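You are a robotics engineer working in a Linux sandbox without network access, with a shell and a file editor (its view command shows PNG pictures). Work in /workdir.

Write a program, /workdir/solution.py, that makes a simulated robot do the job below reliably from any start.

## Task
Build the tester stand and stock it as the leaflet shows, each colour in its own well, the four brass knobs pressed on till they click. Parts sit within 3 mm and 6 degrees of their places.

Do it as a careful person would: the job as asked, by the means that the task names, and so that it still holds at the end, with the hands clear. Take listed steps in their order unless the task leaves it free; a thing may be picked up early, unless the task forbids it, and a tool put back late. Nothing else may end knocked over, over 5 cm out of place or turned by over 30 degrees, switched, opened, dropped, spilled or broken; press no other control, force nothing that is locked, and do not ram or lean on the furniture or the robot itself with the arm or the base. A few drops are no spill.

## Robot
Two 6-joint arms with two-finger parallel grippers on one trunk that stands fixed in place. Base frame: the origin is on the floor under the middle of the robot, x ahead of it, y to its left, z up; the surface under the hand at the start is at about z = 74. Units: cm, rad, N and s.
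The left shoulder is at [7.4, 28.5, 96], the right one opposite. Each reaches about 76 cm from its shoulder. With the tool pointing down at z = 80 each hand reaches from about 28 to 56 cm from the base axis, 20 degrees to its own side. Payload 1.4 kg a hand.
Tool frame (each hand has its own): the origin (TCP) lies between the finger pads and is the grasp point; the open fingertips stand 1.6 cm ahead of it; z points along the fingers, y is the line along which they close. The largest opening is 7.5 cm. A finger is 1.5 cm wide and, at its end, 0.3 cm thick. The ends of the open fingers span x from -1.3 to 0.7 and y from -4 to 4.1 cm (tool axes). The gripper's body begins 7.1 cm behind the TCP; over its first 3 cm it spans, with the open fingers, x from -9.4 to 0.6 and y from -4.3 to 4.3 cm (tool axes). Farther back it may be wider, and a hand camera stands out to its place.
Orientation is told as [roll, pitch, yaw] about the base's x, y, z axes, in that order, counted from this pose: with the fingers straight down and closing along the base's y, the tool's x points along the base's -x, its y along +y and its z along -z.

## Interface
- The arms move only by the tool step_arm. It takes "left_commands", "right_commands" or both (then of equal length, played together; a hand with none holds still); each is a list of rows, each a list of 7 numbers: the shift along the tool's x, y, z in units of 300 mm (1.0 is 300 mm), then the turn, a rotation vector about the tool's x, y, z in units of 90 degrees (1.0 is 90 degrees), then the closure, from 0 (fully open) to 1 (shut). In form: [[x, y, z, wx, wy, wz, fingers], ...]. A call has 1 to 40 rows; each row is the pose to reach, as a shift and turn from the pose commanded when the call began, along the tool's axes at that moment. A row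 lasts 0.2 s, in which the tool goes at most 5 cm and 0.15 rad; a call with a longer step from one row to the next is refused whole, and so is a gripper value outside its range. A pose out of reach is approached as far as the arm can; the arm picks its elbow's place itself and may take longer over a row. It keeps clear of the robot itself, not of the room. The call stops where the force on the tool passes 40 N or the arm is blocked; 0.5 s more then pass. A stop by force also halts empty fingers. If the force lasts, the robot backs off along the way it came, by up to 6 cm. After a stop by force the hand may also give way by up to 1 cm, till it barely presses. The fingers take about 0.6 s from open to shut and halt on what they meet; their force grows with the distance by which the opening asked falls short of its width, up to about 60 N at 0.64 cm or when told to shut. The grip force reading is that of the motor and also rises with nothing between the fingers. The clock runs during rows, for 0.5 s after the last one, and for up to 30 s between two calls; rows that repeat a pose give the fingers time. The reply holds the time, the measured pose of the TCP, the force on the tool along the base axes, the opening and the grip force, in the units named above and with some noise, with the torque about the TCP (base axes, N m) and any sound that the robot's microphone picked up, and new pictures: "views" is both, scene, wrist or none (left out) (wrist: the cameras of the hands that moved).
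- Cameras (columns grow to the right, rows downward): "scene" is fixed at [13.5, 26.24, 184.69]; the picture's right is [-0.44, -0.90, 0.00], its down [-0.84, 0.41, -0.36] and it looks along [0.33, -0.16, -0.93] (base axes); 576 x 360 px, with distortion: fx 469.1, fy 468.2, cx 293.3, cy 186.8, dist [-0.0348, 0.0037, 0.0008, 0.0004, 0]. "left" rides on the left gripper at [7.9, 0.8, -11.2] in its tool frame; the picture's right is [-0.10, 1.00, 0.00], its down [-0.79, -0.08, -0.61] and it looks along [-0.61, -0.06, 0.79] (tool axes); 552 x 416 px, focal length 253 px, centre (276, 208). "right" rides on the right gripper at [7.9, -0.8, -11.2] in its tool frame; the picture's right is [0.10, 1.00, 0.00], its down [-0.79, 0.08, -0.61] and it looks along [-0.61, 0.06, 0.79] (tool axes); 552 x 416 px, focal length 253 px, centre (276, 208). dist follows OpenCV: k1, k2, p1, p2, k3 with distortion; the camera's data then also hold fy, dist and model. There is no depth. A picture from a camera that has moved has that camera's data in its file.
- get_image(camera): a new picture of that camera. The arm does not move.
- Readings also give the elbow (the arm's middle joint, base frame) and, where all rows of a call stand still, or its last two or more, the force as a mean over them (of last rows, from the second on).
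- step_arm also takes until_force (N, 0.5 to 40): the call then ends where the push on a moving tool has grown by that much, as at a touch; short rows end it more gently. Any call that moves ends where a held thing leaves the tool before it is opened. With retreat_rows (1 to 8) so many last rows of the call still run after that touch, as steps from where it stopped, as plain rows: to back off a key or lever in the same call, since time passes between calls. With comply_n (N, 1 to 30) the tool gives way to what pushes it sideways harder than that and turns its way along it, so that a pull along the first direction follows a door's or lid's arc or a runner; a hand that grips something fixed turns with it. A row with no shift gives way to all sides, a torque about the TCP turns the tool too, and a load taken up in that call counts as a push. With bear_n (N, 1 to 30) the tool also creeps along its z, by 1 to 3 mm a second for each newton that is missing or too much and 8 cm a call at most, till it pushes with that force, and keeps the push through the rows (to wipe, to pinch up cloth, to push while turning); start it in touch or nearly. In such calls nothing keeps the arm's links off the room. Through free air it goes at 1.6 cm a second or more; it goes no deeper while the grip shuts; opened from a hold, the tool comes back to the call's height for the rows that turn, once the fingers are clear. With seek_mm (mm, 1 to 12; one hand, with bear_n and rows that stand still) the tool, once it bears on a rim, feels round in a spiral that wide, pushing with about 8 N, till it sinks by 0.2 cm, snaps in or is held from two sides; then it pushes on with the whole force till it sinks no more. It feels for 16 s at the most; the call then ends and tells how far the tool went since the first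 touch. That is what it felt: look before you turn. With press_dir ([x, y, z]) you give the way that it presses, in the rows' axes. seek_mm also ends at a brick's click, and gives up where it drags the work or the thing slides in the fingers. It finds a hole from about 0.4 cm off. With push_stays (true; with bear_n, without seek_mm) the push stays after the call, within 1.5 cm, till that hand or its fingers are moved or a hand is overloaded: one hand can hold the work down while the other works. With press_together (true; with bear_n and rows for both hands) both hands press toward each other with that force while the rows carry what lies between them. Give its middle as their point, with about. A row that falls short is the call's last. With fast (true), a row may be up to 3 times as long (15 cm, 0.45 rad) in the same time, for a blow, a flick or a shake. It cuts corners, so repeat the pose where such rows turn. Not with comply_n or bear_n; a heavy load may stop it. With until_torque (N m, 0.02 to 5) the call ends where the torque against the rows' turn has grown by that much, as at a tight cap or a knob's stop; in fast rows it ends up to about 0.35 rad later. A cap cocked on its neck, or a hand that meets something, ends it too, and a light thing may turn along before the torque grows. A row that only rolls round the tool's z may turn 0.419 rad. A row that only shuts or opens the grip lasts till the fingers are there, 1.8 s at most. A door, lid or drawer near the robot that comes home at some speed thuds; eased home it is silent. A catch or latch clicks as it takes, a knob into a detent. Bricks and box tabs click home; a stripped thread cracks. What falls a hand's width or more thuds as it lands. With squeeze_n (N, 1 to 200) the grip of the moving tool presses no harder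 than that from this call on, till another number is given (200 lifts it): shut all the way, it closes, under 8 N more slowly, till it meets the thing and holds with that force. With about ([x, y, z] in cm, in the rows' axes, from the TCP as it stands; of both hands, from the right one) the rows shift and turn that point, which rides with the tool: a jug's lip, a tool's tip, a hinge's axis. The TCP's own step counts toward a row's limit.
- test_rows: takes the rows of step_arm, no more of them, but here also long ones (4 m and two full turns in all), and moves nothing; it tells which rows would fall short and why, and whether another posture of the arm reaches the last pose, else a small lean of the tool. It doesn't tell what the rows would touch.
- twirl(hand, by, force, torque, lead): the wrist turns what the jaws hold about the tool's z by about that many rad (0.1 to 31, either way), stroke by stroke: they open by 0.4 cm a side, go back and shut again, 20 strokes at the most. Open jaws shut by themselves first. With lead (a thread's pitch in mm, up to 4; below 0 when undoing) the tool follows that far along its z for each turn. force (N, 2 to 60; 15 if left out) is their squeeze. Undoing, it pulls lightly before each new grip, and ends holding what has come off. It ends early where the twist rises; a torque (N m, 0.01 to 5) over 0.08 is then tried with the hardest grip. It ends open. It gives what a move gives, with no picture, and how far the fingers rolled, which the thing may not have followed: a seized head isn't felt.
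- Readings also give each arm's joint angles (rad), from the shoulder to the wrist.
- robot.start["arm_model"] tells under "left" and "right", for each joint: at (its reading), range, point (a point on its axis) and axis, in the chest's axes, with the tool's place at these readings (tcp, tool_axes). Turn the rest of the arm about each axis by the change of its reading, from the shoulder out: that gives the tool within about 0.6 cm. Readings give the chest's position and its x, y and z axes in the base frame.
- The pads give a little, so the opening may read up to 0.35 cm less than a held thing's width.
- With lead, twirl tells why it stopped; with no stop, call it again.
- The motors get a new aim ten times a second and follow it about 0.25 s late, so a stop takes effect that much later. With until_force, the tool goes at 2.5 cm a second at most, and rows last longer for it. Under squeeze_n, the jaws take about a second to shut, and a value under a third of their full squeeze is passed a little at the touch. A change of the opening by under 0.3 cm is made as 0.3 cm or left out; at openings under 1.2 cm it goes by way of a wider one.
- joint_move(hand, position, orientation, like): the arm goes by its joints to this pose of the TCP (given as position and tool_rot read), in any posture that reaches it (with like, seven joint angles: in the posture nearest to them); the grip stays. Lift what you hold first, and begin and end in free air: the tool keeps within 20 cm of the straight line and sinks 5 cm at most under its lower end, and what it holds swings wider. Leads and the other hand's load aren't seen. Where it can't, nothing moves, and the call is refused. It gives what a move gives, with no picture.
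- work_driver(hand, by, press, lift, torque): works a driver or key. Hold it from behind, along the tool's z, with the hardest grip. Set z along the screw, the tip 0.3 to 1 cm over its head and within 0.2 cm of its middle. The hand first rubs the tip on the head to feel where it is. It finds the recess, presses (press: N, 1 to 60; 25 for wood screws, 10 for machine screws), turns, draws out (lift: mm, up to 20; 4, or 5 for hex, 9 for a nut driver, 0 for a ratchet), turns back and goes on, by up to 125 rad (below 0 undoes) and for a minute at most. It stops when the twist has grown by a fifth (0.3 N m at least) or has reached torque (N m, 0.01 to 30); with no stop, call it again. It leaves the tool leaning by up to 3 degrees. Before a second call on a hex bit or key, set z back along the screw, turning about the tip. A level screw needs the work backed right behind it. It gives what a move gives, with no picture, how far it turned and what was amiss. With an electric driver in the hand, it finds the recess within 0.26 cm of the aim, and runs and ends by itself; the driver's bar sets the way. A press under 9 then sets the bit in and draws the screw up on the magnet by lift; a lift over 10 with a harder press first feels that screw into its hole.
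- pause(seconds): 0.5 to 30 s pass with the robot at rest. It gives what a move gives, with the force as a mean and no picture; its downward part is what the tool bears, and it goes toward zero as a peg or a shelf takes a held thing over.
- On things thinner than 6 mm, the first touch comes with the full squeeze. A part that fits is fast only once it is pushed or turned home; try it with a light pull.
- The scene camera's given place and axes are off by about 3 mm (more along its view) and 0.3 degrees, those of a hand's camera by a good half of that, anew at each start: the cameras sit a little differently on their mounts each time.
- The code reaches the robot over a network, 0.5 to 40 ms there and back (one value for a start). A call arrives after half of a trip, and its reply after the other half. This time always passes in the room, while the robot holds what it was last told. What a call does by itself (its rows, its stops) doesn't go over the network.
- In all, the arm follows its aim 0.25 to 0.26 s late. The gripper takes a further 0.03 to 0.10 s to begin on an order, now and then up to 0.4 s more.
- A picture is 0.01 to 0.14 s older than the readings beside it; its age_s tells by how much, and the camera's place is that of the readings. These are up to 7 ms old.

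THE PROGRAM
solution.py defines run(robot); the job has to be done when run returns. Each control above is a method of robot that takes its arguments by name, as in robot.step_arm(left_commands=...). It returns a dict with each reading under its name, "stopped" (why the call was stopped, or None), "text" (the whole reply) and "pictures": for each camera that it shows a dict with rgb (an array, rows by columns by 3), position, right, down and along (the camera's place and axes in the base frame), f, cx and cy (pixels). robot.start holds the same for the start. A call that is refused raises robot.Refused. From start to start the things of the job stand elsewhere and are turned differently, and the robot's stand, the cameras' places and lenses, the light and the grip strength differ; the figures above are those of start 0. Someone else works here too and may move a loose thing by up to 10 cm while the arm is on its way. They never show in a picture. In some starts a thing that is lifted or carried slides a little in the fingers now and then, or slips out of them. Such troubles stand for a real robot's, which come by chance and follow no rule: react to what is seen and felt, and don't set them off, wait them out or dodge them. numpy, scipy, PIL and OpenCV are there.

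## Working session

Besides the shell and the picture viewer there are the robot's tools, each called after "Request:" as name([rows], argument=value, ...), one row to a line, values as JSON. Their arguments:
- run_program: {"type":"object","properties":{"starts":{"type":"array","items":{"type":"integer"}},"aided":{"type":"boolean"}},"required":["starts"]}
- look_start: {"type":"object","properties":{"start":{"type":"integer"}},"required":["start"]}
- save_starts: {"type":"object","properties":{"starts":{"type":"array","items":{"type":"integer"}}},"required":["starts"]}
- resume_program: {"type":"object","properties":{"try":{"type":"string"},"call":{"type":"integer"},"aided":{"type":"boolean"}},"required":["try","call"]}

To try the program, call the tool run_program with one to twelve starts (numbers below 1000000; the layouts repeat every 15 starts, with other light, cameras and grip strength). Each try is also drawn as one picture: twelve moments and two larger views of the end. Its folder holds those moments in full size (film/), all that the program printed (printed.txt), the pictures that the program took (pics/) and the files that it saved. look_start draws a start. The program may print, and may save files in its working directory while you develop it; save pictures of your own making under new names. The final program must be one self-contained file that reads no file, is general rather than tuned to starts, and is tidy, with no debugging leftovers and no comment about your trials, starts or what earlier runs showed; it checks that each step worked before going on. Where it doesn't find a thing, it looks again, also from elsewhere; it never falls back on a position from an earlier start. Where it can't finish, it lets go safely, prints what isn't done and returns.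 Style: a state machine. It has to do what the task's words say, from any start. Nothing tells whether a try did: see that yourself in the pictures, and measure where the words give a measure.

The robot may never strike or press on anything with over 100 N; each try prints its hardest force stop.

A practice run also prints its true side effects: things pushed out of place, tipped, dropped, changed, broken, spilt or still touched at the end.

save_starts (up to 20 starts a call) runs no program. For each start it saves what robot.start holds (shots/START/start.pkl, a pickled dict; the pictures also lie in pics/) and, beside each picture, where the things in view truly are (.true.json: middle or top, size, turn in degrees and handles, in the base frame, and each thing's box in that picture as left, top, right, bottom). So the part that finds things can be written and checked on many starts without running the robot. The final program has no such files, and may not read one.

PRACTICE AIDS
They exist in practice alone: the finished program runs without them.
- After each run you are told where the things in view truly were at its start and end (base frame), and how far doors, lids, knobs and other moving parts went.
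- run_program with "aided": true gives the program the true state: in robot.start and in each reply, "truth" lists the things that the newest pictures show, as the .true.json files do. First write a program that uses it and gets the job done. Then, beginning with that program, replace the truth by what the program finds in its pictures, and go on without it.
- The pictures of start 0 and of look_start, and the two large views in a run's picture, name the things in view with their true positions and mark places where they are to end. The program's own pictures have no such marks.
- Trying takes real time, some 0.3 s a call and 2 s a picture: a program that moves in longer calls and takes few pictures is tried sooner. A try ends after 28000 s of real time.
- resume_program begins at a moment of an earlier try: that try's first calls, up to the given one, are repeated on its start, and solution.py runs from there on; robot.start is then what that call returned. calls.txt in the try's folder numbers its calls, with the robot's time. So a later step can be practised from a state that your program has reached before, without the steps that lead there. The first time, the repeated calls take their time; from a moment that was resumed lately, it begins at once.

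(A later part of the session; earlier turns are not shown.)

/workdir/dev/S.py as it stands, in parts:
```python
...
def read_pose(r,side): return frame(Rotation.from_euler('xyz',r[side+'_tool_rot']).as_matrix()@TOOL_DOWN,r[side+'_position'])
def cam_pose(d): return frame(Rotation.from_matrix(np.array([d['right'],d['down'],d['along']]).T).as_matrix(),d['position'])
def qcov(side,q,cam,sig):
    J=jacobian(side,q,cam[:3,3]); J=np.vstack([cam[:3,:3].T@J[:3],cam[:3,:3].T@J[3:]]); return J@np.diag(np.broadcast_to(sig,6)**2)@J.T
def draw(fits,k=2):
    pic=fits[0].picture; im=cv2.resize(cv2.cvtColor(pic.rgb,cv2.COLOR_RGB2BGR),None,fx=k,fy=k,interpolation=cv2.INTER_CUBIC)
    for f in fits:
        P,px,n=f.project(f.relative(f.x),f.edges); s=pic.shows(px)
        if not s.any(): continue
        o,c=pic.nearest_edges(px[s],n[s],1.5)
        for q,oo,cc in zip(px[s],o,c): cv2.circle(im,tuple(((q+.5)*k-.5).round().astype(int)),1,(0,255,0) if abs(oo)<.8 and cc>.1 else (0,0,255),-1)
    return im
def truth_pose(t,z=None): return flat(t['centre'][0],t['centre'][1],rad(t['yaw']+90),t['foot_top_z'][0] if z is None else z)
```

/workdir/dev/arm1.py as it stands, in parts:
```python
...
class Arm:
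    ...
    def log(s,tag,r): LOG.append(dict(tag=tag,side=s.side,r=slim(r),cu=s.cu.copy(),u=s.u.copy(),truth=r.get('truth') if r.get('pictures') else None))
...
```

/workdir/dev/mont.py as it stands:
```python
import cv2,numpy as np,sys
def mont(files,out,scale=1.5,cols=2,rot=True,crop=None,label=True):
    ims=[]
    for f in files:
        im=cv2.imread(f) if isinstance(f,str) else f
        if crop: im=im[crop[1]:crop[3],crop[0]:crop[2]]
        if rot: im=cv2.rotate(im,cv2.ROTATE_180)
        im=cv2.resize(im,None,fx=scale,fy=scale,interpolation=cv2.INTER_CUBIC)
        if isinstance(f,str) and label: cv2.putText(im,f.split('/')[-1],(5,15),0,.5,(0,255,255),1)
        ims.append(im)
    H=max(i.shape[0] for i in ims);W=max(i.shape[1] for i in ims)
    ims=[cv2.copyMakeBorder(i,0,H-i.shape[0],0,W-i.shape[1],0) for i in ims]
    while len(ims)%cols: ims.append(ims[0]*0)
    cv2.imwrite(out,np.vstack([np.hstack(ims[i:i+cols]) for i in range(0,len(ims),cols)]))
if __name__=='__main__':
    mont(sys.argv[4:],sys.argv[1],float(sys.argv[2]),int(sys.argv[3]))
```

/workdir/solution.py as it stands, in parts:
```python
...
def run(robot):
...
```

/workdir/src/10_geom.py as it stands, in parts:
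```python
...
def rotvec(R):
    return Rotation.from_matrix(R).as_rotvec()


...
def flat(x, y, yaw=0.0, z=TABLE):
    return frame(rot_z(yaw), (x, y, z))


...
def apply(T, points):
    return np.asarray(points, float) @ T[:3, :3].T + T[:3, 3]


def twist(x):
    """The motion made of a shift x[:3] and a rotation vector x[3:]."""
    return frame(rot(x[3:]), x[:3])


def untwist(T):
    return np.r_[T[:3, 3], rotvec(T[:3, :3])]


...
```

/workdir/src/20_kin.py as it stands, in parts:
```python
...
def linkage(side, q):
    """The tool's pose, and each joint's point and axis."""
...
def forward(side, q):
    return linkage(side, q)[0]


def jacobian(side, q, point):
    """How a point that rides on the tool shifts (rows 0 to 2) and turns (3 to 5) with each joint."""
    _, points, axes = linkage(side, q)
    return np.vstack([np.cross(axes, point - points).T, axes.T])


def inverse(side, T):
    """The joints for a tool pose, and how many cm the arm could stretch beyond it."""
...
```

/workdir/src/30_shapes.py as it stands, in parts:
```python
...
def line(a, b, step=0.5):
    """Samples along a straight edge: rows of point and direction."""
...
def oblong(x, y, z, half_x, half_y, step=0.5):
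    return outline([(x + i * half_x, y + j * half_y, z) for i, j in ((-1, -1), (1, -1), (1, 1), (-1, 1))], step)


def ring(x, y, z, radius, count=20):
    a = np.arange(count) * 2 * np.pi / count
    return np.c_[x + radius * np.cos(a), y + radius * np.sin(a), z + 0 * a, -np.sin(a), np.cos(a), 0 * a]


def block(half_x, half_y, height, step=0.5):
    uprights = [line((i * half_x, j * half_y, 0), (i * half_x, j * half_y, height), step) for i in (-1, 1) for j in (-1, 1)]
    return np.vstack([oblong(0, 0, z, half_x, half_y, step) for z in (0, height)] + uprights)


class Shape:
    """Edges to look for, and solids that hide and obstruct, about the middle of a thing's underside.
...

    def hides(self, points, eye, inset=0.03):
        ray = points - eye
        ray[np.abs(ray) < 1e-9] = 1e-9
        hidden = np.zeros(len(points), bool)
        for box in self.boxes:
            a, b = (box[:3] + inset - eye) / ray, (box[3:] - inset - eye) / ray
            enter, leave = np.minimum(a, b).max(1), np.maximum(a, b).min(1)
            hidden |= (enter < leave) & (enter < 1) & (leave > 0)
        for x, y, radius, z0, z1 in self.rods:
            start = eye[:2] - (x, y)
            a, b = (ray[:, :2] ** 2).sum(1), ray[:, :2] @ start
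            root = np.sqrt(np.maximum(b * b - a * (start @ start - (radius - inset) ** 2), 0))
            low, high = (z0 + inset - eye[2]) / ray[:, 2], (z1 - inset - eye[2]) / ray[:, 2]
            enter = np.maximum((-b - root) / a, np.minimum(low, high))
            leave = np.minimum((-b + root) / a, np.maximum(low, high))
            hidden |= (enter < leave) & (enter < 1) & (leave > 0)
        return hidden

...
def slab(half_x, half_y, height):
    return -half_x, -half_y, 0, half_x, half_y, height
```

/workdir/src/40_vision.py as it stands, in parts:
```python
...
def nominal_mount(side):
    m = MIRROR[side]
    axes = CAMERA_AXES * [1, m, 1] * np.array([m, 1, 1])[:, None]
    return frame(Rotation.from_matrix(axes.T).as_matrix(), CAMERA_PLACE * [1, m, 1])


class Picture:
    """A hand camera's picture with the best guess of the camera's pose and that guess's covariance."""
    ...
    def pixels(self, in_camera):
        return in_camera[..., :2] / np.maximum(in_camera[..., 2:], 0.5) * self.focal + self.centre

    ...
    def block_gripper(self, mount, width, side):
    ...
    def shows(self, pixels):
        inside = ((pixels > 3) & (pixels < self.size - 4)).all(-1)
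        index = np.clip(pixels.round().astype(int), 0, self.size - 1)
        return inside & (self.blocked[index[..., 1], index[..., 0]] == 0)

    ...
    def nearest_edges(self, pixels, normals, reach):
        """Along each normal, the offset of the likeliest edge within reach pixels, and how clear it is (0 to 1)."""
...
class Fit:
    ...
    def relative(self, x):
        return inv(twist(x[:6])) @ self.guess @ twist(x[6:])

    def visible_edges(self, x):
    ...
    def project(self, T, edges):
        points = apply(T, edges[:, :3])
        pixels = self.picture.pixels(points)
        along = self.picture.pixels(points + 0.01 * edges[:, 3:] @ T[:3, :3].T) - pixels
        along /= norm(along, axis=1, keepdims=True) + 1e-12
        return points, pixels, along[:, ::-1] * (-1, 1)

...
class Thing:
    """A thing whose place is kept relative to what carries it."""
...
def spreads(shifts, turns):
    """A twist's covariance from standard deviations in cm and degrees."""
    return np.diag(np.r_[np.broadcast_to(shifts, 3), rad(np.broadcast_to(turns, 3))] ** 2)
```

```bash
cd /workdir; cat > tmp/cal2.py <<'E'
exec(open('dev/S.py').read())
from scipy.optimize import least_squares
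OUT=pickle.load(open('tmp/cal.pkl','rb'))
np.set_printoptions(precision=1,suppress=True,linewidth=170)
def lever(side,q):
    T,pts,ax=linkage(side,q); g=np.array([0,0,-1.])
    ms=[(1.2,(pts[1]+pts[2])/2,1),(1.0,(pts[2]+pts[3])/2,2),(.45,pts[3],2),(.45,pts[4],3),(.9,apply(T,[-4,0,-9]),5)]
    return np.array([sum(m*9.81*ax[j]@np.cross(p-pts[j],g)/100 for m,p,jj in ms if jj>=j) for j in range(6)])
for st,rows in OUT.items():
  for side in('left','right'):
    R=[r for r in rows if r['side']==side and r['share']>.75]
    M=nominal_mount(side)
    def dev(x,r):
        T=flat(x[6],x[7],x[8],0)@inv(r['B']); T=r['B']@T@r['true']@inv(M@twist(x[:6]))
        # joint deviation, by linearisation about the reading
        q=r['q'].copy()
        for i in range(3):
            F=forward(side,q); e=np.r_[T[:3,3]-F[:3,3],rotvec(T[:3,:3]@F[:3,:3].T)]; q=q+np.linalg.solve(jacobian(side,q,F[:3,3]),e)
        return q-r['q']
    P=[r for r in R if r['tag']=='pose']; tau=np.array([lever(side,r['q']) for r in P])
    def pred(x,r): return x[9:15]+x[15:21]*lever(side,r['q'])
    def res(x):
        out=[]
        for r in P:
            q=r['q']+pred(x,r); C=forward(side,q)@M@twist(x[:6]); Tt=r['B']@flat(x[6],x[7],x[8],0)@inv(r['B'])@r['true']
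            e=untwist(inv(C)@Tt); S=qcov(side,q,C,[.002,.002,.002,.005,.005,.005])+spreads(.04,.08)
            out+=list(np.linalg.solve(np.linalg.cholesky(S),e))
        return np.r_[out,x[:3]/.17,x[3:6]/.003,x[6:8]/.04,x[8]/.006,x[9:15]/.03,x[15:21]/[.01,.01,.01,.03,.03,.03]]
    s=least_squares(res,np.zeros(21),loss='soft_l1'); x=s.x
    print(st,side,'mount',x[:3]*10,x[3:6]*1e3,'base',x[6:8]*10,(x[8]*1e3).round(1),'off',x[9:15]*1e3,'flex',x[15:]*1e3,'rms',np.sqrt(np.mean(s.fun**2)).round(2))
    D=np.array([dev(x,r)-pred(x,r) for r in P])*1e3; lag=np.array([r['cu']-r['q'] for r in P])*1e3
    print('   resid std',D.std(0),'corr lag',np.array([np.corrcoef(D[:,j],lag[:,j])[0,1] for j in range(6)]),'tau',tau.mean(0),tau.std(0))
    if st==0:
        if side=='left':
          for r,d,l,t in zip(P,D,lag,tau): print('     ',d,l,t)
        J=[r for r in R if r['tag']!='pose']
        for r in J: print('     ',r['tag'],(r['q']-J[0]['q'])*1e3,(dev(x,r)-pred(x,r))*1e3)
E
python3 tmp/cal2.py
```

```text
0 left mount [-1.7  0.7  0.6] [0.2 0.2 0.5] base [ 0.  -0.1] 5.2 off [  7.2  11.7 -33.3  23.    3.2 -33.2] flex [-0.  -0.1  4.1  1.9 15.2  0.5] rms 1.16
   resid std [ 3.3  6.4 12.2  7.8  2.6  3.3] corr lag [-0.7 -0.   0.1 -0.1 -0.4 -0.5] tau [ 0.  11.7  6.   0.3 -0.   0. ] [0.  1.  0.2 0.2 0.1 0. ]
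      [ 4.7 -4.2  5.3 -4.8  0.6  0.9] [ -4.6  24.3 -22.   15.    9.   16.3] [ 0.  13.5  6.   0.4 -0.  -0. ]
      [-5.  -0.4 -2.7  2.3 -4.3 -2.9] [ -1.  -20.5   7.3  -6.6   5.9 -11.8] [ 0.  10.   6.   0.3 -0.1  0. ]
      [-4.8 -7.1  7.1 -5.5 -2.  -1.2] [  2.5  21.6 -21.9  13.7   9.  -18.9] [ 0.  11.7  6.   0.3 -0.1  0. ]
      [ 1.7 -1.3  1.2 -0.8  0.5 -1.6] [ -1.9  29.1 -28.2  24.2 -10.4  -5.2] [ 0.  13.   5.8  0.1  0.  -0. ]
      [ 2.1 -0.9  5.   0.7  1.9  3.8] [ -0.8 -30.7  19.3 -15.8   8.8 -11.6] [ 0.  13.   6.1  0.4  0.   0. ]
      [ -2.7  -7.2  17.7 -12.8  -2.6  -1.3] [  6.9 -15.5 -18.   20.8  10.3  11.8] [ 0.  12.2  5.7  0.1 -0.   0. ]
      [ 4.3  0.8  2.7 -0.4  2.3  4.9] [ -3.6 -23.   -1.6  -6.8  -7.1 -13.1] [ 0.  11.7  6.1  0.5  0.   0. ]
      [-4.5 -0.  -2.   2.4 -4.3 -3.3] [ -0.  -28.8  18.1  11.   12.5  11.3] [ 0.  10.3  6.   0.3 -0.1  0. ]
      [ 4.1 -0.6  1.6 -2.1 -0.5  3.6] [ -4.6  22.    7.3  -7.2 -11.5 -11.2] [ 0.  10.9  6.1  0.5  0.2 -0. ]
      [-3.3  0.   1.5  1.2 -1.3  0. ] [  5.6 -20.4 -18.3  12.5  10.6  11.9] [ 0.  10.4  6.1  0.5 -0.1  0. ]
      [ 1.5 -6.4 11.8 -6.9 -1.1  2.5] [ -4.3  19.5 -12.    6.  -14.8 -12. ] [ 0.  12.6  6.3  0.6  0.1  0. ]
      [-1.3 -4.2  5.7 -5.7 -5.  -4.4] [ -1.9  25.  -19.9  13.1   8.1  12.5] [ 0.  13.   5.7  0.  -0.   0. ]
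      [ 1.3  3.5 -4.9  5.4 -0.5 -3.5] [ -2.  -19.    2.4  -2.8 -11.1   9.5] [ 0.  12.1  5.8  0.2  0.1 -0. ]
      [-3.4  0.1  0.7  0.  -1.8  1.5] [  6.2 -25.8  16.6 -15.1   5.6 -13.7] [ 0.  10.   6.1  0.5  0.1 -0. ]
      [-4.8  1.4 -8.9  7.5 -4.9 -3.8] [  1.3  19.5 -21.4  15.1   6.2   8.6] [ 0.  11.6  5.8  0.1 -0.1  0. ]
      [-1.2 -0.  -0.6  0.4 -0.5 -3.3] [ -2.9 -22.6   5.9  -9.9  -9.1  11.7] [ 0.  11.3  6.1  0.4 -0.   0. ]
      [ 3.9 -4.2  4.9 -2.5 -0.7 -0.8] [ -6.4  22.1 -12.6  10.6  10.3  11.7] [ 0.  12.3  5.9  0.3 -0.2  0. ]
      [ -0.4  20.5 -41.8  24.8   4.4   6. ] [  4.3  22.4 -15.6  11.3 -12.9 -12.3] [ 0.  12.4  5.7  0.1 -0.1  0. ]
      [ 3.6 -0.   5.4 -4.8  1.   1.2] [ -1.6 -27.3   7.  -13.6  -6.2  19.1] [ 0.  11.8  6.1  0.4 -0.1 -0. ]
      [-3.9  2.8 -5.6  5.6 -0.4 -0.6] [  7.  -18.5 -20.9  12.  -10.7  -7.8] [ 0.  11.2  5.8  0.1  0.1 -0. ]
      [  0.2  16.  -27.3  16.8   3.7   5.7] [  5.    8.6 -19.5 -11.8  11.7  -9.9] [ 0.  11.5  6.1  0.5  0.1 -0. ]
      [ 3.1  2.4 -0.2  0.8  2.9  5.3] [ -2.  -25.    8.6 -13.1  -7.8  -7.5] [ 0.  10.9  6.2  0.7  0.1  0. ]
      j3 [0. 0. 0. 0. 0. 0.] [ 2.  -6.2 12.2 -8.7 -1.2  2.7]
      j3 [ -0.1   2.3 -10.2  31.4  -2.3   0.2] [ 2.1 -4.9  9.3 -5.8  0.4  2.3]
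      j3 [  0.5   4.3 -13.3  40.   -0.7   0.3] [ 1.7 -5.6 10.4 -6.  -0.8  2.4]
      j3 [  0.3   3.  -11.6  36.4  -0.8  -0.9] [ 1.5 -6.6 12.9 -7.8 -1.2  3.3]
      j3 [ -0.    3.7 -11.9  12.9  -1.4   0.5] [ 1.5 -7.  13.  -7.5 -1.1  1.8]
      j3 [ -0.9   1.5  -8.  -13.6  -4.2  -0.4] [ 2.  -6.2 11.7 -6.9  0.6  2.7]
      j4 [ -0.5   3.5 -11.9 -12.5   5.1  -0.7] [ 1.6 -7.7 14.7 -9.  -3.6  3.2]
      j4 [ -0.    3.9 -11.3 -14.2  21.4  -2. ] [ 0.9 -8.  14.2 -7.6 -4.6  2.4]
      j4 [ -0.5   4.5 -13.8 -11.6  31.7  -3.9] [  1.1  -9.3  18.3 -11.4  -4.1   2.5]
      j4 [ -0.    4.7 -13.2 -12.1  24.5  -3.5] [ 0.4 -7.1 13.7 -8.3 -2.4  1.6]
      j4 [  0.1   4.  -12.5 -12.3   3.   -3.7] [ 0.7 -7.6 14.9 -9.4 -2.5  2.4]
      j4 [ -0.5   4.4 -12.4 -14.9 -20.9  -3.7] [ 1.2 -7.2 13.5 -7.9 -1.1  2.3]
      j5 [ -1.    2.9  -9.6 -22.1 -22.4   4.4] [ 1.7 -6.3 12.  -7.3 -0.6  0.3]
      j5 [  0.    2.7  -8.9 -22.5 -21.4  16.1] [ 0.8 -6.3 11.8 -7.1 -1.6  0.3]
      j5 [ -0.1   5.1 -13.7 -18.3 -23.   32.6] [  0.7  -7.9  15.2 -10.4  -0.2   2.1]
      j5 [  0.    2.5  -8.4 -23.2 -22.3  25.3] [ 0.1 -5.  10.  -5.8 -1.8  1.7]
      j5 [ -1.1   6.8 -15.6 -17.2 -24.    1.8] [  1.8  -9.5  17.5 -11.7  -0.4   4.9]
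      j5 [ -1.2   4.  -10.6 -21.5 -25.  -18.4] [ 1.3 -5.9 11.5 -7.1 -1.   3.6]
0 right mount [-0.7 -0.2 -5.7] [-2.6  0.7  0.6] base [0.9 0.3] 13.2 off [ 10.9  -9.3  -3.5 -19.8   6.2 -57.3] flex [-0.   1.1  0.9  1.8 23.7 -0.7] rms 2.61
   resid std [ 5.3 15.8 30.8 21.3  7.7  4.6] corr lag [-0.4  0.1  0.2  0.3 -0.3  0.2] tau [ 0.  11.4  6.   0.4  0.  -0. ] [0.  1.3 0.2 0.2 0.1 0. ]
      j0 [0. 0. 0. 0. 0. 0.] [-1.2 -2.1  3.  -2.6 -3.3 -0.2]
      j0 [16.8  1.2 -0.9  0.4  2.1  3.6] [-0.9 -1.3  2.2 -2.  -2.6 -0.3]
      j0 [30.9  0.7  0.3 -0.2  2.1  3.7] [-0.6 -1.6  2.4 -2.4 -1.5  0.8]
      j0 [-0.2  2.1 -1.9  0.5  2.1  3.6] [ 4.5 -1.8  2.6 -2.3 -1.1  0.9]
      j0 [-18.9   1.8  -0.6  -0.4   2.2   3.9] [ 3.2 -1.6  1.9 -2.1 -1.6  0.4]
      j0 [-38.    2.7  -2.7   0.8   2.1   3.8] [ 4.6 -2.9  5.  -4.3 -0.9  0.7]
      j1 [-36.2  34.7  -2.8   0.8   3.6   4.2] [ 3.  -0.4 -1.2  0.8 -1.8  0.5]
      j1 [-36.6  60.4  -4.4   2.6   4.1   5.1] [ 4.2  1.4 -3.7  2.5 -0.9  0.5]
      j1 [-37.   71.3  -3.    0.8   4.2   4.4] [ 4.4  1.9 -6.2  5.3 -0.9  1.8]
      j1 [-39.4  68.5  -1.4   0.    3.4   4.8] [ 4.6  5.1 -7.6  5.9  0.   1.3]
      j1 [-40.2  41.   -1.3  -0.5   1.8   3.6] [ 4.7  2.9 -4.1  3.1  0.6  1.6]
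      j1 [-40.8  14.3  -1.5  -0.9   1.4   3.2] [ 4.  -1.1  3.7 -2.8 -0.6  0.8]
      j2 [-41.1  12.8   1.2  -2.1   1.3   2.9] [ 4.3  0.   1.2 -1.4 -0.4  1.5]
      j2 [-39.8  13.2  22.7  -1.1   2.8   3.2] [ 3.8  2.4 -3.   2.8 -0.5  1.9]
      j2 [-40.5  12.   30.2   0.3   2.9   3.8] [ 4.8  3.7 -5.4  3.4 -0.1  1.6]
      j2 [-41.2  13.9  10.5   8.4   1.9   3.5] [ 4.9  0.3  0.5 -0.6  0.   1.3]
      j2 [-41.2  14.2   0.6   9.1   2.3   4.9] [ 4.5 -1.3  4.1 -3.2 -0.7 -0.4]
      j2 [-41.5  12.4 -16.7   7.2   1.9   4.7] [ 4.7 -0.9  3.6 -3.1 -0.6 -0.1]
1 left mount [ 0.4 -1.4 -2.1] [-2.7 -1.1 -1.6] base [ 0.9 -0.4] -7.2 off [  5.4 -24.2  -7.6 -10.8   7.5 -85.3] flex [-0.   1.7  2.3  5.9  5.4  1. ] rms 1.53
   resid std [ 3.8  8.5 16.4 12.3  4.9  3.6] corr lag [-0.4  0.   0.1 -0.3 -0.1 -0.4] tau [ 0.  12.7  6.2  0.5 -0.1  0. ] [0.  0.8 0.2 0.2 0.1 0. ]
1 right mount [ 1.9  2.2 -6.3] [-2.2 -0.1 -0.9] base [0.6 0.1] 1.9 off [  6.9 -13.1  -0.2 -19.2  10.3 -17.1] flex [ 0.   1.1  0.8  6.8 13.3  0.7] rms 0.96
   resid std [3.3 3.2 6.2 5.4 3.  2.8] corr lag [-0.3 -0.2 -0.  -0.  -0.2 -0.4] tau [ 0.  11.   5.9  0.3  0.   0. ] [0.  1.7 0.2 0.2 0.1 0. ]
2 left mount [-1.2 -0.4 -2.3] [-1.3  0.3  1.1] base [-0.2  0.3] -4.7 off [-12.8   2.  -12.3   0.8 -36.   42.5] flex [-0.   0.3  0.9  9.8 15.1 -0. ] rms 1.83
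   resid std [ 4.7  6.7 13.7 11.2  6.   3.9] corr lag [-0.3  0.   0.  -0.  -0.1 -0.1] tau [ 0.  11.1  5.9  0.3 -0.  -0. ] [0.  1.6 0.1 0.2 0.1 0. ]
2 right mount [1.2 1.2 0.5] [ 4.6 -1.3 -2.1] base [-2.5 -0.2] -6.0 off [ -9.    4.9 -28.4  19.  -10.2 -53.8] flex [-0.   0.2  3.7  7.  -3.   0.2] rms 1.12
   resid std [3.2 4.3 8.1 5.9 3.2 2.7] corr lag [-0.6 -0.   0.2  0.1 -0.5 -0.1] tau [ 0.  10.8  6.   0.4  0.   0. ] [0.  1.5 0.2 0.3 0.1 0. ]
```

```bash
cd /workdir; cat > tmp/cal3.py <<'E'
exec(open('dev/S.py').read())
import json
OUT=pickle.load(open('tmp/cal.pkl','rb'))
LOG=pickle.load(open(f'runs/006_start0/log.pkl','rb'))
P=[r for r in OUT[0] if r['tag']=='pose']
print([round(r['share'],2) for r in P])
ims=[]
for i in (17,20,6,30):
    r=P[i];l=LOG[r['k']];side=r['side'];d=l['r']['pictures'][side];cam=r['cam'];q=r['q']
    pic=Picture(d,cam,qcov(side,q,cam,[.01,.015,.02,.03,.03,.04])+spreads(.2,.3)); pic.block_gripper(nominal_mount(side),7.5,side)
    f=Fit(pic,[Thing('b',BASE,r['B'])],spreads(0,0)).run(3000); im=draw([f]); im[cv2.resize(pic.blocked,None,fx=2,fy=2)>0,0]=120; ims.append(im[:640]); print(f.share,f.count,np.sqrt(np.diag(f.spread))[:6]*[10,10,10,1e3,1e3,1e3])
mont(ims,'tmp/a.png',.8,2)
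E
python3 tmp/cal3.py
```

```text
[0.99, 1.0, 0.99, 0.99, 1.0, 1.0, 0.81, 1.0, 0.9, 0.88, 1.0, 0.97, 1.0, 0.77, 0.99, 0.98, 1.0, 0.82, 1.0, 0.99, 0.9, 1.0, 1.0, 0.95, 0.82, 0.98, 1.0, 1.0, 0.99, 1.0, 0.96, 1.0, 0.99, 1.0, 1.0, 1.0, 0.95, 0.99, 1.0, 0.96, 0.94, 0.83, 0.96, 0.99]
0.8168498168498168 273 [0.55 1.1  0.21 3.08 1.49 1.07]
0.9 230 [0.46 1.09 0.24 3.15 1.27 0.97]
0.8064516129032258 186 [0.62 0.39 0.18 1.4  1.66 0.88]
0.9560439560439561 273 [0.81 1.01 0.19 2.82 2.1  1.69]
```

View /workdir/tmp/a.png

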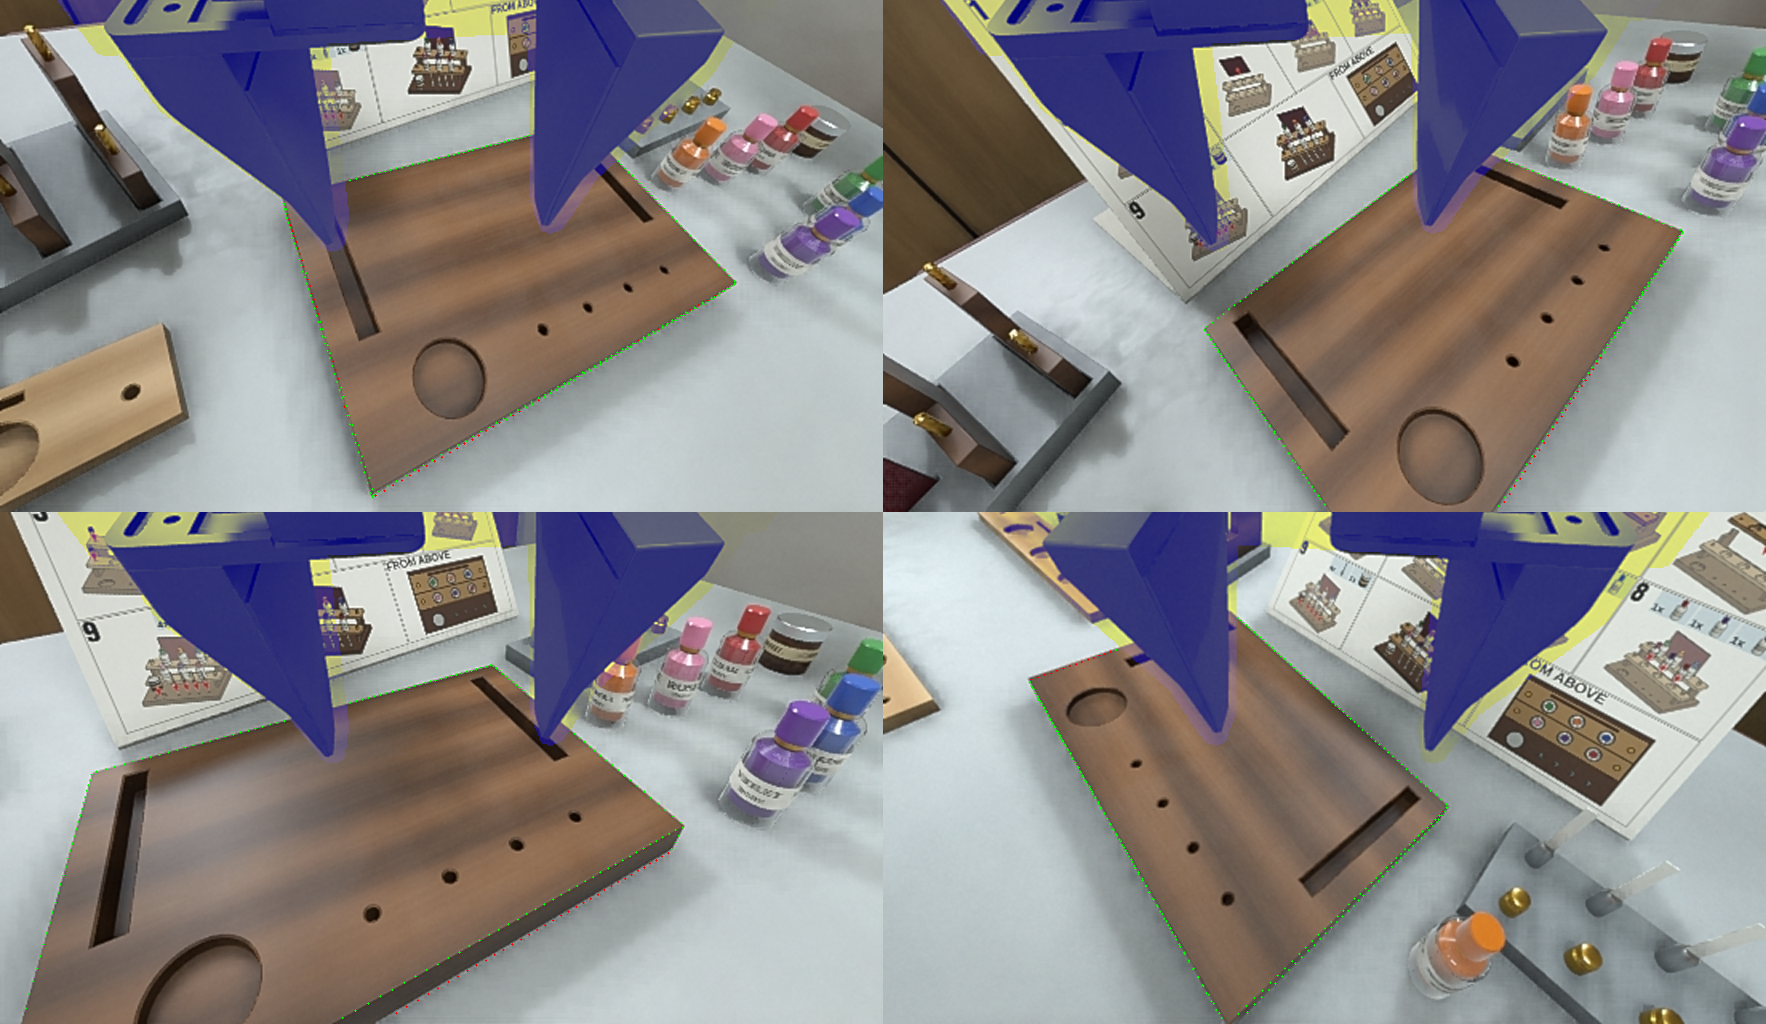

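```bash
cd /workdir; cat >> dev/S.py <<'E'
def rectify(pic,Trel,o,du,dv,w,h,k=60,ticks=.5):
    # plane through o (object frame); picture right = du, up = dv; spans +-w, +-h
    U,V=np.meshgrid(np.arange(-w,w,1/k),np.arange(h,-h,-1/k)); o,du,dv=map(np.array,(o,du,dv))
    uv=pic.pixels(apply(Trel,o+U[...,None]*du+V[...,None]*dv)).astype(np.float32)
    im=cv2.remap(cv2.cvtColor((255*(pic.rgb/255.)**.75).astype(np.uint8),cv2.COLOR_RGB2BGR),uv[...,0],uv[...,1],cv2.INTER_CUBIC)
    u0,v0=o@du,o@dv
    for u in np.arange(np.ceil((u0-w)/ticks)*ticks,u0+w,ticks):
        c=int(round((u-u0+w)*k)); im[:8,c:c+1]=(0,255,255); im[::10,c:c+1]=(0,255,255); cv2.putText(im,'%g'%round(u*du.sum(),2),(c-10,20),0,.35,(0,255,255))
    for v in np.arange(np.ceil((v0-h)/ticks)*ticks,v0+h,ticks):
        r=int(round((v0+h-v)*k)); im[r:r+1,:8]=(0,255,255); im[r:r+1,::10]=(0,255,255); cv2.putText(im,'%g'%round(v,2),(10,r+4),0,.35,(0,255,255))
    return im
def load(run): return pickle.load(open(f'/workdir/runs/{run}/log.pkl','rb'))
def rawpic(l,sig=[.01,.015,.02,.03,.03,.04]):
    side=l['side'];d=l['r']['pictures'][side];cam=cam_pose(d);q=inverse(side,read_pose(l['r'],side))[0]
    pic=Picture(d,cam,qcov(side,q,cam,sig)+spreads(.2,.3)); pic.block_gripper(nominal_mount(side),l['r'][side+'_width'],side); return pic
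E
cat > src/32_parts.py <<'E'

BASE_TOP = 2.4
SLOT_X, SLOT_Y = 3.0, 12.5
FRONT_ROW_X, JAR_Y, HOLDER_YS = -6.6, 9.0, (2.0, -2.0, -6.0, -10.0)
BASE = Shape([oblong(0, 0, BASE_TOP, 9.8, 15.0), ring(FRONT_ROW_X, JAR_Y, BASE_TOP, 2.2, 24)]
             + [oblong(SLOT_X, y, BASE_TOP, 5.6, 0.69) for y in (SLOT_Y, -SLOT_Y)]
             + [ring(FRONT_ROW_X, y, BASE_TOP, 0.34, 8) for y in HOLDER_YS],
             [slab(9.8, 15.0, BASE_TOP)])
E
cat > tmp/b.py <<'E'
exec(open('dev/S.py').read())
OUT=pickle.load(open('tmp/cal.pkl','rb'))
LOG=load('006_start0');P=[r for r in OUT[0] if r['tag']=='pose']
ims=[]
r=P[6];pic=rawpic(LOG[r['k']]);f=Fit(pic,[Thing('b',BASE,r['B'])],spreads(0,0)).run(3000);T=f.relative(f.x);print(f.share)
ims+=[rectify(pic,T,(-9.8,-11,1.2),(0,-1,0),(0,0,1),5,2.5,50)]
LOG=load('005_start0')
pic=rawpic(LOG[76]);f=Fit(pic,[Thing('b',BASE,r['B'])],spreads(0,0)).run(3000);T=f.relative(f.x);print(f.share)
pic=rawpic(LOG[53]);f=Fit(pic,[Thing('b',BASE,r['B'])],spreads(0,0)).run(3000);T=f.relative(f.x);print(f.share)
ims+=[rectify(pic,T,(-6,-15,1.2),(1,0,0),(0,0,1),5,2.5,50)]
pic=rawpic(LOG[47]);f=Fit(pic,[Thing('b',BASE,r['B'])],spreads(0,0)).run(3000);T=f.relative(f.x);print(f.share)
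ims+=[rectify(pic,T,(-6,-15,1.2),(1,0,0),(0,0,1),5,2.5,50)]
mont(ims,'tmp/a.png',1,3,rot=False)
E
python3 tmp/b.py
```

```text
0.8986013986013986
0.9058823529411765
0.75
0.7969543147208121
```

View /workdir/tmp/a.png

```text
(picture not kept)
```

```bash
cd /workdir; python3 - <<'E'
s=open('src/30_shapes.py').read()
s=s.replace('''def block(half_x, half_y, height, step=0.5):
    uprights = [line((i * half_x, j * half_y, 0), (i * half_x, j * half_y, height), step) for i in (-1, 1) for j in (-1, 1)]
    return np.vstack([oblong(0, 0, z, half_x, half_y, step) for z in (0, height)] + uprights)''','''def block(half_x, half_y, top, bottom=0.0, step=0.5):
    uprights = [line((x, y, bottom), (x, y, top), step) for x in (-half_x, half_x) for y in (-half_y, half_y)]
    return np.vstack([oblong(0, 0, z, half_x, half_y, step) for z in (bottom, top)] + uprights)''')
open('src/30_shapes.py','w').write(s)
s=open('src/32_parts.py').read()
s=s.replace("oblong(0, 0, BASE_TOP, 9.8, 15.0)","block(9.8, 15.0, BASE_TOP, 0.4)")
open('src/32_parts.py','w').write(s)
E
python3 tmp/cal1.py | grep -v "^\[" ; python3 tmp/cal2.py | grep -v "^      "
```

```text
0 13.482854127883911 [0.91 1.   0.96 0.93 0.95 0.99 0.92 0.99 0.9  0.97 0.97 0.98 0.97 0.96 0.97 0.96 0.96 0.96 0.98 0.98 0.95 0.99 0.95 0.94 0.96 0.97 0.95 0.97 0.96 0.93 0.96 0.95 0.97
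 0.96 1.   0.87 0.98 0.97 0.88 0.93 0.99 0.97 0.9  0.95 0.99 0.99 0.98 0.98 0.99 0.99 0.99 0.99 0.96 0.99 0.94 0.98 0.99 0.93 0.88 0.82 0.94 0.99 0.99 0.98 0.99 1.
 0.99 0.98 0.99 0.99 0.99 1.   0.99 0.99 0.99 0.99 0.99 0.99 0.99 0.97]
1 13.64589262008667 [0.89 0.92 0.97 0.91 0.9  0.74 0.91 0.9  0.84 0.93 0.9  0.91 0.9  0.9  0.92 0.88 0.89 0.88 0.91 0.89 0.88 0.89 0.9  0.87 0.91 0.9  0.9  0.89 0.9  0.91 0.94 0.94 0.88
 0.77 0.96 0.89 0.93 0.88 0.87 0.88 0.91 0.94 0.98 0.97 0.98 0.89 0.98 0.96 0.88 0.98 1.   0.94 0.89 0.98 0.91 0.99 0.95 0.96 0.87 0.87 0.91 0.97 0.97 0.97 0.96 0.97
 0.97 0.97 0.94 0.9  0.9  0.89 0.91 0.95 0.95 0.95 0.95 0.94 0.97 0.97]
2 13.957956075668335 [0.93 0.92 0.99 0.94 0.99 0.98 0.93 0.94 0.91 0.93 0.98 0.98 0.98 0.98 0.99 0.99 0.98 0.99 0.98 0.97 0.98 0.98 0.98 0.98 0.97 0.97 0.97 0.98 0.99 0.93 0.92 0.99 0.94
 0.94 0.88 0.96 0.82 0.92 0.98 0.96 0.98 0.99 0.97 0.89 0.86 0.83 0.96 0.91 0.88 0.88 0.97 0.95 0.9  0.92 0.87 0.96 0.92 0.97 0.96 0.98 0.98 0.93 0.96 0.96 0.96 0.97
 0.9  0.88 0.87 0.88 0.89 0.89 0.92 0.89 0.9  0.92 0.9  0.92 0.89 0.89]
0 left mount [-2.4 -0.5  2.8] [0.8 0.9 1.1] base [-1.1  0.2] 7.9 off [  7.5   0.5 -10.3  21.    3.2 -35.6] flex [ 0.  -0.1  1.8  8.2 16.1  1.2] rms 0.94
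   resid std [2.4 4.1 8.8 6.1 1.7 1.8] corr lag [-0.8  0.2  0.3  0.  -0.7 -0.6] tau [ 0.  11.7  6.   0.3 -0.   0. ] [0.  1.  0.2 0.2 0.1 0. ]
0 right mount [-0.9 -2.3 -2.2] [-0.7  1.8  1.4] base [1.3 0.4] 13.6 off [ 10.4 -21.8  10.5 -20.6   7.  -57.3] flex [ 0.   1.2 -0.5  7.6 24.7  2. ] rms 0.98
   resid std [2.4 5.2 9.  6.  3.4 2.1] corr lag [-0.8 -0.5 -0.2  0.1 -0.4  0.2] tau [ 0.  11.4  6.   0.4  0.  -0. ] [0.  1.3 0.2 0.2 0.1 0. ]
1 left mount [ 0.9 -2.2  1. ] [-1.1 -2.2 -3.1] base [ 3.  -0.5] -5.6 off [  4.5 -25.6   2.5  -8.5   3.2 -87.5] flex [-0.   1.5  0.1 10.6 13.1  0.1] rms 1.14
   resid std [ 3.2  5.  10.6  8.1  3.   2. ] corr lag [-0.8 -0.3 -0.2 -0.4 -0.4 -0.2] tau [ 0.  12.7  6.2  0.5 -0.1  0. ] [0.  0.8 0.2 0.2 0.1 0. ]
1 right mount [ 1.4  1.2 -3.2] [-0.8  0.5 -0.3] base [0.1 0. ] 2.2 off [  7.6 -25.9   3.4 -17.   11.4 -16.4] flex [ 0.   1.2  1.5  6.5 22.1  0.7] rms 0.65
   resid std [2.4 3.1 5.6 4.  1.7 1.3] corr lag [-0.5 -0.3 -0.1 -0.1 -0.4 -0.6] tau [ 0.  11.   5.9  0.3  0.   0. ] [0.  1.7 0.2 0.2 0.1 0. ]
2 left mount [-0.6 -0.2 -0.4] [ 0.3 -0.8 -0. ] base [-0.2  0.3] -6.6 off [-15.2  -1.6  -6.1  -0.1 -38.6  41.4] flex [-0.   0.   1.   4.7 14.9  0.5] rms 0.84
   resid std [3.2 3.8 7.6 5.  2.2 2. ] corr lag [-0.8  0.2  0.3  0.3 -0.7 -0.5] tau [ 0.  11.1  5.9  0.3 -0.  -0. ] [0.  1.6 0.1 0.2 0.1 0. ]
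2 right mount [0.6 0.5 2.1] [ 5.1 -0.6 -1.1] base [-5.4 -0.2] -2.9 off [ -6.2  -9.3  -3.2  18.2 -10.1 -54. ] flex [-0.   0.3  2.   4.4  8.6 -0.3] rms 1.34
   resid std [2.9 2.8 5.6 4.  2.5 2.1] corr lag [-0.8 -0.1  0.1  0.1 -0.8 -0.5] tau [ 0.  10.8  6.   0.4 -0.   0. ] [0.  1.5 0.2 0.3 0.1 0. ]
```

```bash
cd /workdir; cat > tmp/cal4.py <<'E'
exec(open('dev/S.py').read())
from scipy.optimize import least_squares
OUT=pickle.load(open('tmp/cal.pkl','rb'))
np.set_printoptions(precision=3,suppress=True,linewidth=170)
def collect(st,side):
    LOG=load(f'006_start{st}'); D=[]
    for r in OUT[st]:
        if r['tag']!='pose' or r['side']!=side or r['share']<.86: continue
        pic=rawpic(LOG[r['k']]); pic.pose=r['true']; f=Fit(pic,[Thing('b',BASE,r['B'])],spreads(0,0)); E=f.visible_edges(f.x); T=f.guess
        P,px,n=f.project(T,E); s=pic.shows(px); E,px,n=E[s],px[s],n[s]; o,c=pic.nearest_edges(px,n,2); k=c>.3
        D.append((T,E[k],(px+o[:,None]*n)[k],n[k]))
    return D
def params(E,T):
    p=E[:,:3]; eye=inv(T)[:3,3]; out=np.c_[E[:,4],-E[:,3],0*E[:,0]]
    outer=(np.abs(p[:,0])>9.79)|(np.abs(p[:,1])>14.99); top=p[:,2]>2.39; bot=p[:,2]<.41
    slot=~outer&(np.abs(p[:,1])>11.5); well=~outer&~slot&(p[:,1]>5); hole=~outer&~slot&~well
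    near=((eye-p)*out).sum(1)>0
    Z=np.array([0,0,1.])+0*p
    return [out*(outer&top&near)[:,None],out*(outer&top&~near)[:,None],Z*bot[:,None],out*(slot&near)[:,None],out*(slot&~near)[:,None],out*(well&near)[:,None],out*(well&~near)[:,None],out*(hole&near)[:,None],out*(hole&~near)[:,None],np.array([1.,0,0])*slot[:,None],np.array([1.,0,0])*(well|hole)[:,None]]
print('f% cx cy k1 | outer near, far, bottom z, slot near, far, well near, far, hole near, far, slot x, row x')
for st in (0,1,2):
  for side in('left','right'):
    D=collect(st,side); G=[np.array(params(E,T)) for T,E,_,_ in D]; g=np.zeros(15); Ts=[d[0] for d in D]
    for it in range(8):
        H=np.diag([1/.02**2,1/4,1/4,1/.02**2]+[1/.1**2]*11); b=-H@g; rs=[];Bk=[]
        for i,((_,E,tg,n),Gi) in enumerate(zip(D,G)):
            def r(x,gg):
                P=apply(twist(x)@Ts[i],E[:,:3]+np.tensordot(gg[4:],Gi,1)); u=P[:,:2]/P[:,2:]; u=u*(1+gg[3]*(u**2).sum(1))[:,None]
                return ((tg-(u*253.3*(1+gg[0])+[275.5+gg[1],207.5+gg[2]]))*n).sum(1)
            r0=r(np.zeros(6),g); A=-np.array([(r(e*1e-5,g)-r0)/1e-5 for e in np.eye(6)]).T; B=-np.array([(r(np.zeros(6),g+e*1e-5)-r0)/1e-5 for e in np.eye(15)]).T
            w=1/(1+(r0/.3)**2)/.3**2; AA=np.linalg.inv(A.T@(A*w[:,None])); AB=A.T@(B*w[:,None]); H=H+B.T@(B*w[:,None])-AB.T@AA@AB; b=b+B.T@(w*r0)-AB.T@AA@(A.T@(w*r0)); rs+=list(r0); Bk.append((AA,AB,A.T@(w*r0)))
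        dg=np.linalg.solve(H,b); g=g+dg
        for i,(AA,AB,a) in enumerate(Bk): Ts[i]=twist(AA@(a-AB@dg))@Ts[i]
    print(st,side,len(D),g*([100]+[1]*14),np.median(np.abs(rs)).round(3))
E
python3 tmp/cal4.py
```

```text
f% cx cy k1 | outer near, far, bottom z, slot near, far, well near, far, hole near, far, slot x, row x
0 left 22 [-0.18   0.109 -0.516 -0.001 -0.01   0.01  -0.143 -0.02  -0.037  0.039 -0.018 -0.009 -0.046 -0.02  -0.019] 0.132
0 right 21 [-0.235  0.172  0.103  0.001 -0.029  0.019 -0.107 -0.014 -0.009  0.007 -0.054 -0.006 -0.039  0.004 -0.001] 0.12
1 left 19 [-0.851  0.23  -2.045 -0.003 -0.017 -0.008 -0.104 -0.011 -0.053  0.019 -0.049 -0.051 -0.069  0.027 -0.002] 0.146
1 right 22 [ 0.302  0.047  1.12  -0.    -0.02   0.021 -0.095 -0.015 -0.029  0.006 -0.055  0.003 -0.036  0.004 -0.001] 0.141
2 left 21 [-0.107 -0.257  0.293 -0.001 -0.007 -0.005 -0.105  0.005 -0.051  0.044 -0.032 -0.018 -0.054 -0.001 -0.01 ] 0.124
2 right 21 [-0.483 -0.023 -0.817 -0.     0.02   0.004 -0.165 -0.    -0.044  0.007 -0.073 -0.005 -0.039  0.001 -0.024] 0.139
```

```bash
cd /workdir; sed -i 's/inset=0.03/inset=0.06/' src/30_shapes.py; cat > src/32_parts.py <<'E'

BASE_TOP = 2.4
SLOT_X, SLOT_Y = 3.0, 12.5
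FRONT_ROW_X, JAR_Y, HOLDER_YS = -6.6, 9.0, (2.0, -2.0, -6.0, -10.0)
BASE = Shape([block(9.8, 15.0, BASE_TOP, 0.3), ring(FRONT_ROW_X, JAR_Y, BASE_TOP - 0.05, 2.19, 24)]
             + [oblong(SLOT_X, y, BASE_TOP - 0.03, 5.57, 0.67) for y in (SLOT_Y, -SLOT_Y)]
             + [ring(FRONT_ROW_X, y, BASE_TOP - 0.04, 0.31, 8) for y in HOLDER_YS],
             [slab(9.8, 15.0, BASE_TOP)])
E
cat > tmp/b.py <<'E'
exec(open('dev/S.py').read())
import json
OUT=pickle.load(open('tmp/cal.pkl','rb'))
ims=[]
for st,side in ((2,'right'),(1,'right')):
  LOG=load(f'006_start{st}'); TR=json.load(open(f'shots/{st}/pics/000_scene.true.json'))['things']
  PN=[truth_pose(t) for t in TR if 'panel' in t['name']][1]
  best=[]
  for r in OUT[st]:
    if r['tag']!='pose' or r['share']<.9: continue
    pic=rawpic(LOG[r['k']]); T=inv(r['true'])@PN; px=pic.pixels(apply(T,[(x,-.6,z) for x in(-5.5,0,5.5) for z in(1,5,11)])); eye=inv(T)[:3,3]
    if pic.shows(px).mean()>.8: best.append((cv2.contourArea(cv2.convexHull(px.astype(np.float32))),r['k'],pic,T))
  best.sort(key=lambda a:-a[0]); print([b[:2] for b in best[:3]])
  for b in best[:1]: ims+=[rectify(b[2],b[3],(0,-.6,5),(1,0,0),(0,0,1),8,7,50,1)]
mont(ims,'tmp/a.png',1,2,rot=False)
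E
python3 tmp/b.py
```

```text
[(2634.7662991960533, 41), (2238.4434809788363, 11), (1964.0685652489774, 63)]
[(7240.5688023353, 66), (7112.585950531531, 36), (4603.983796122018, 65)]
```

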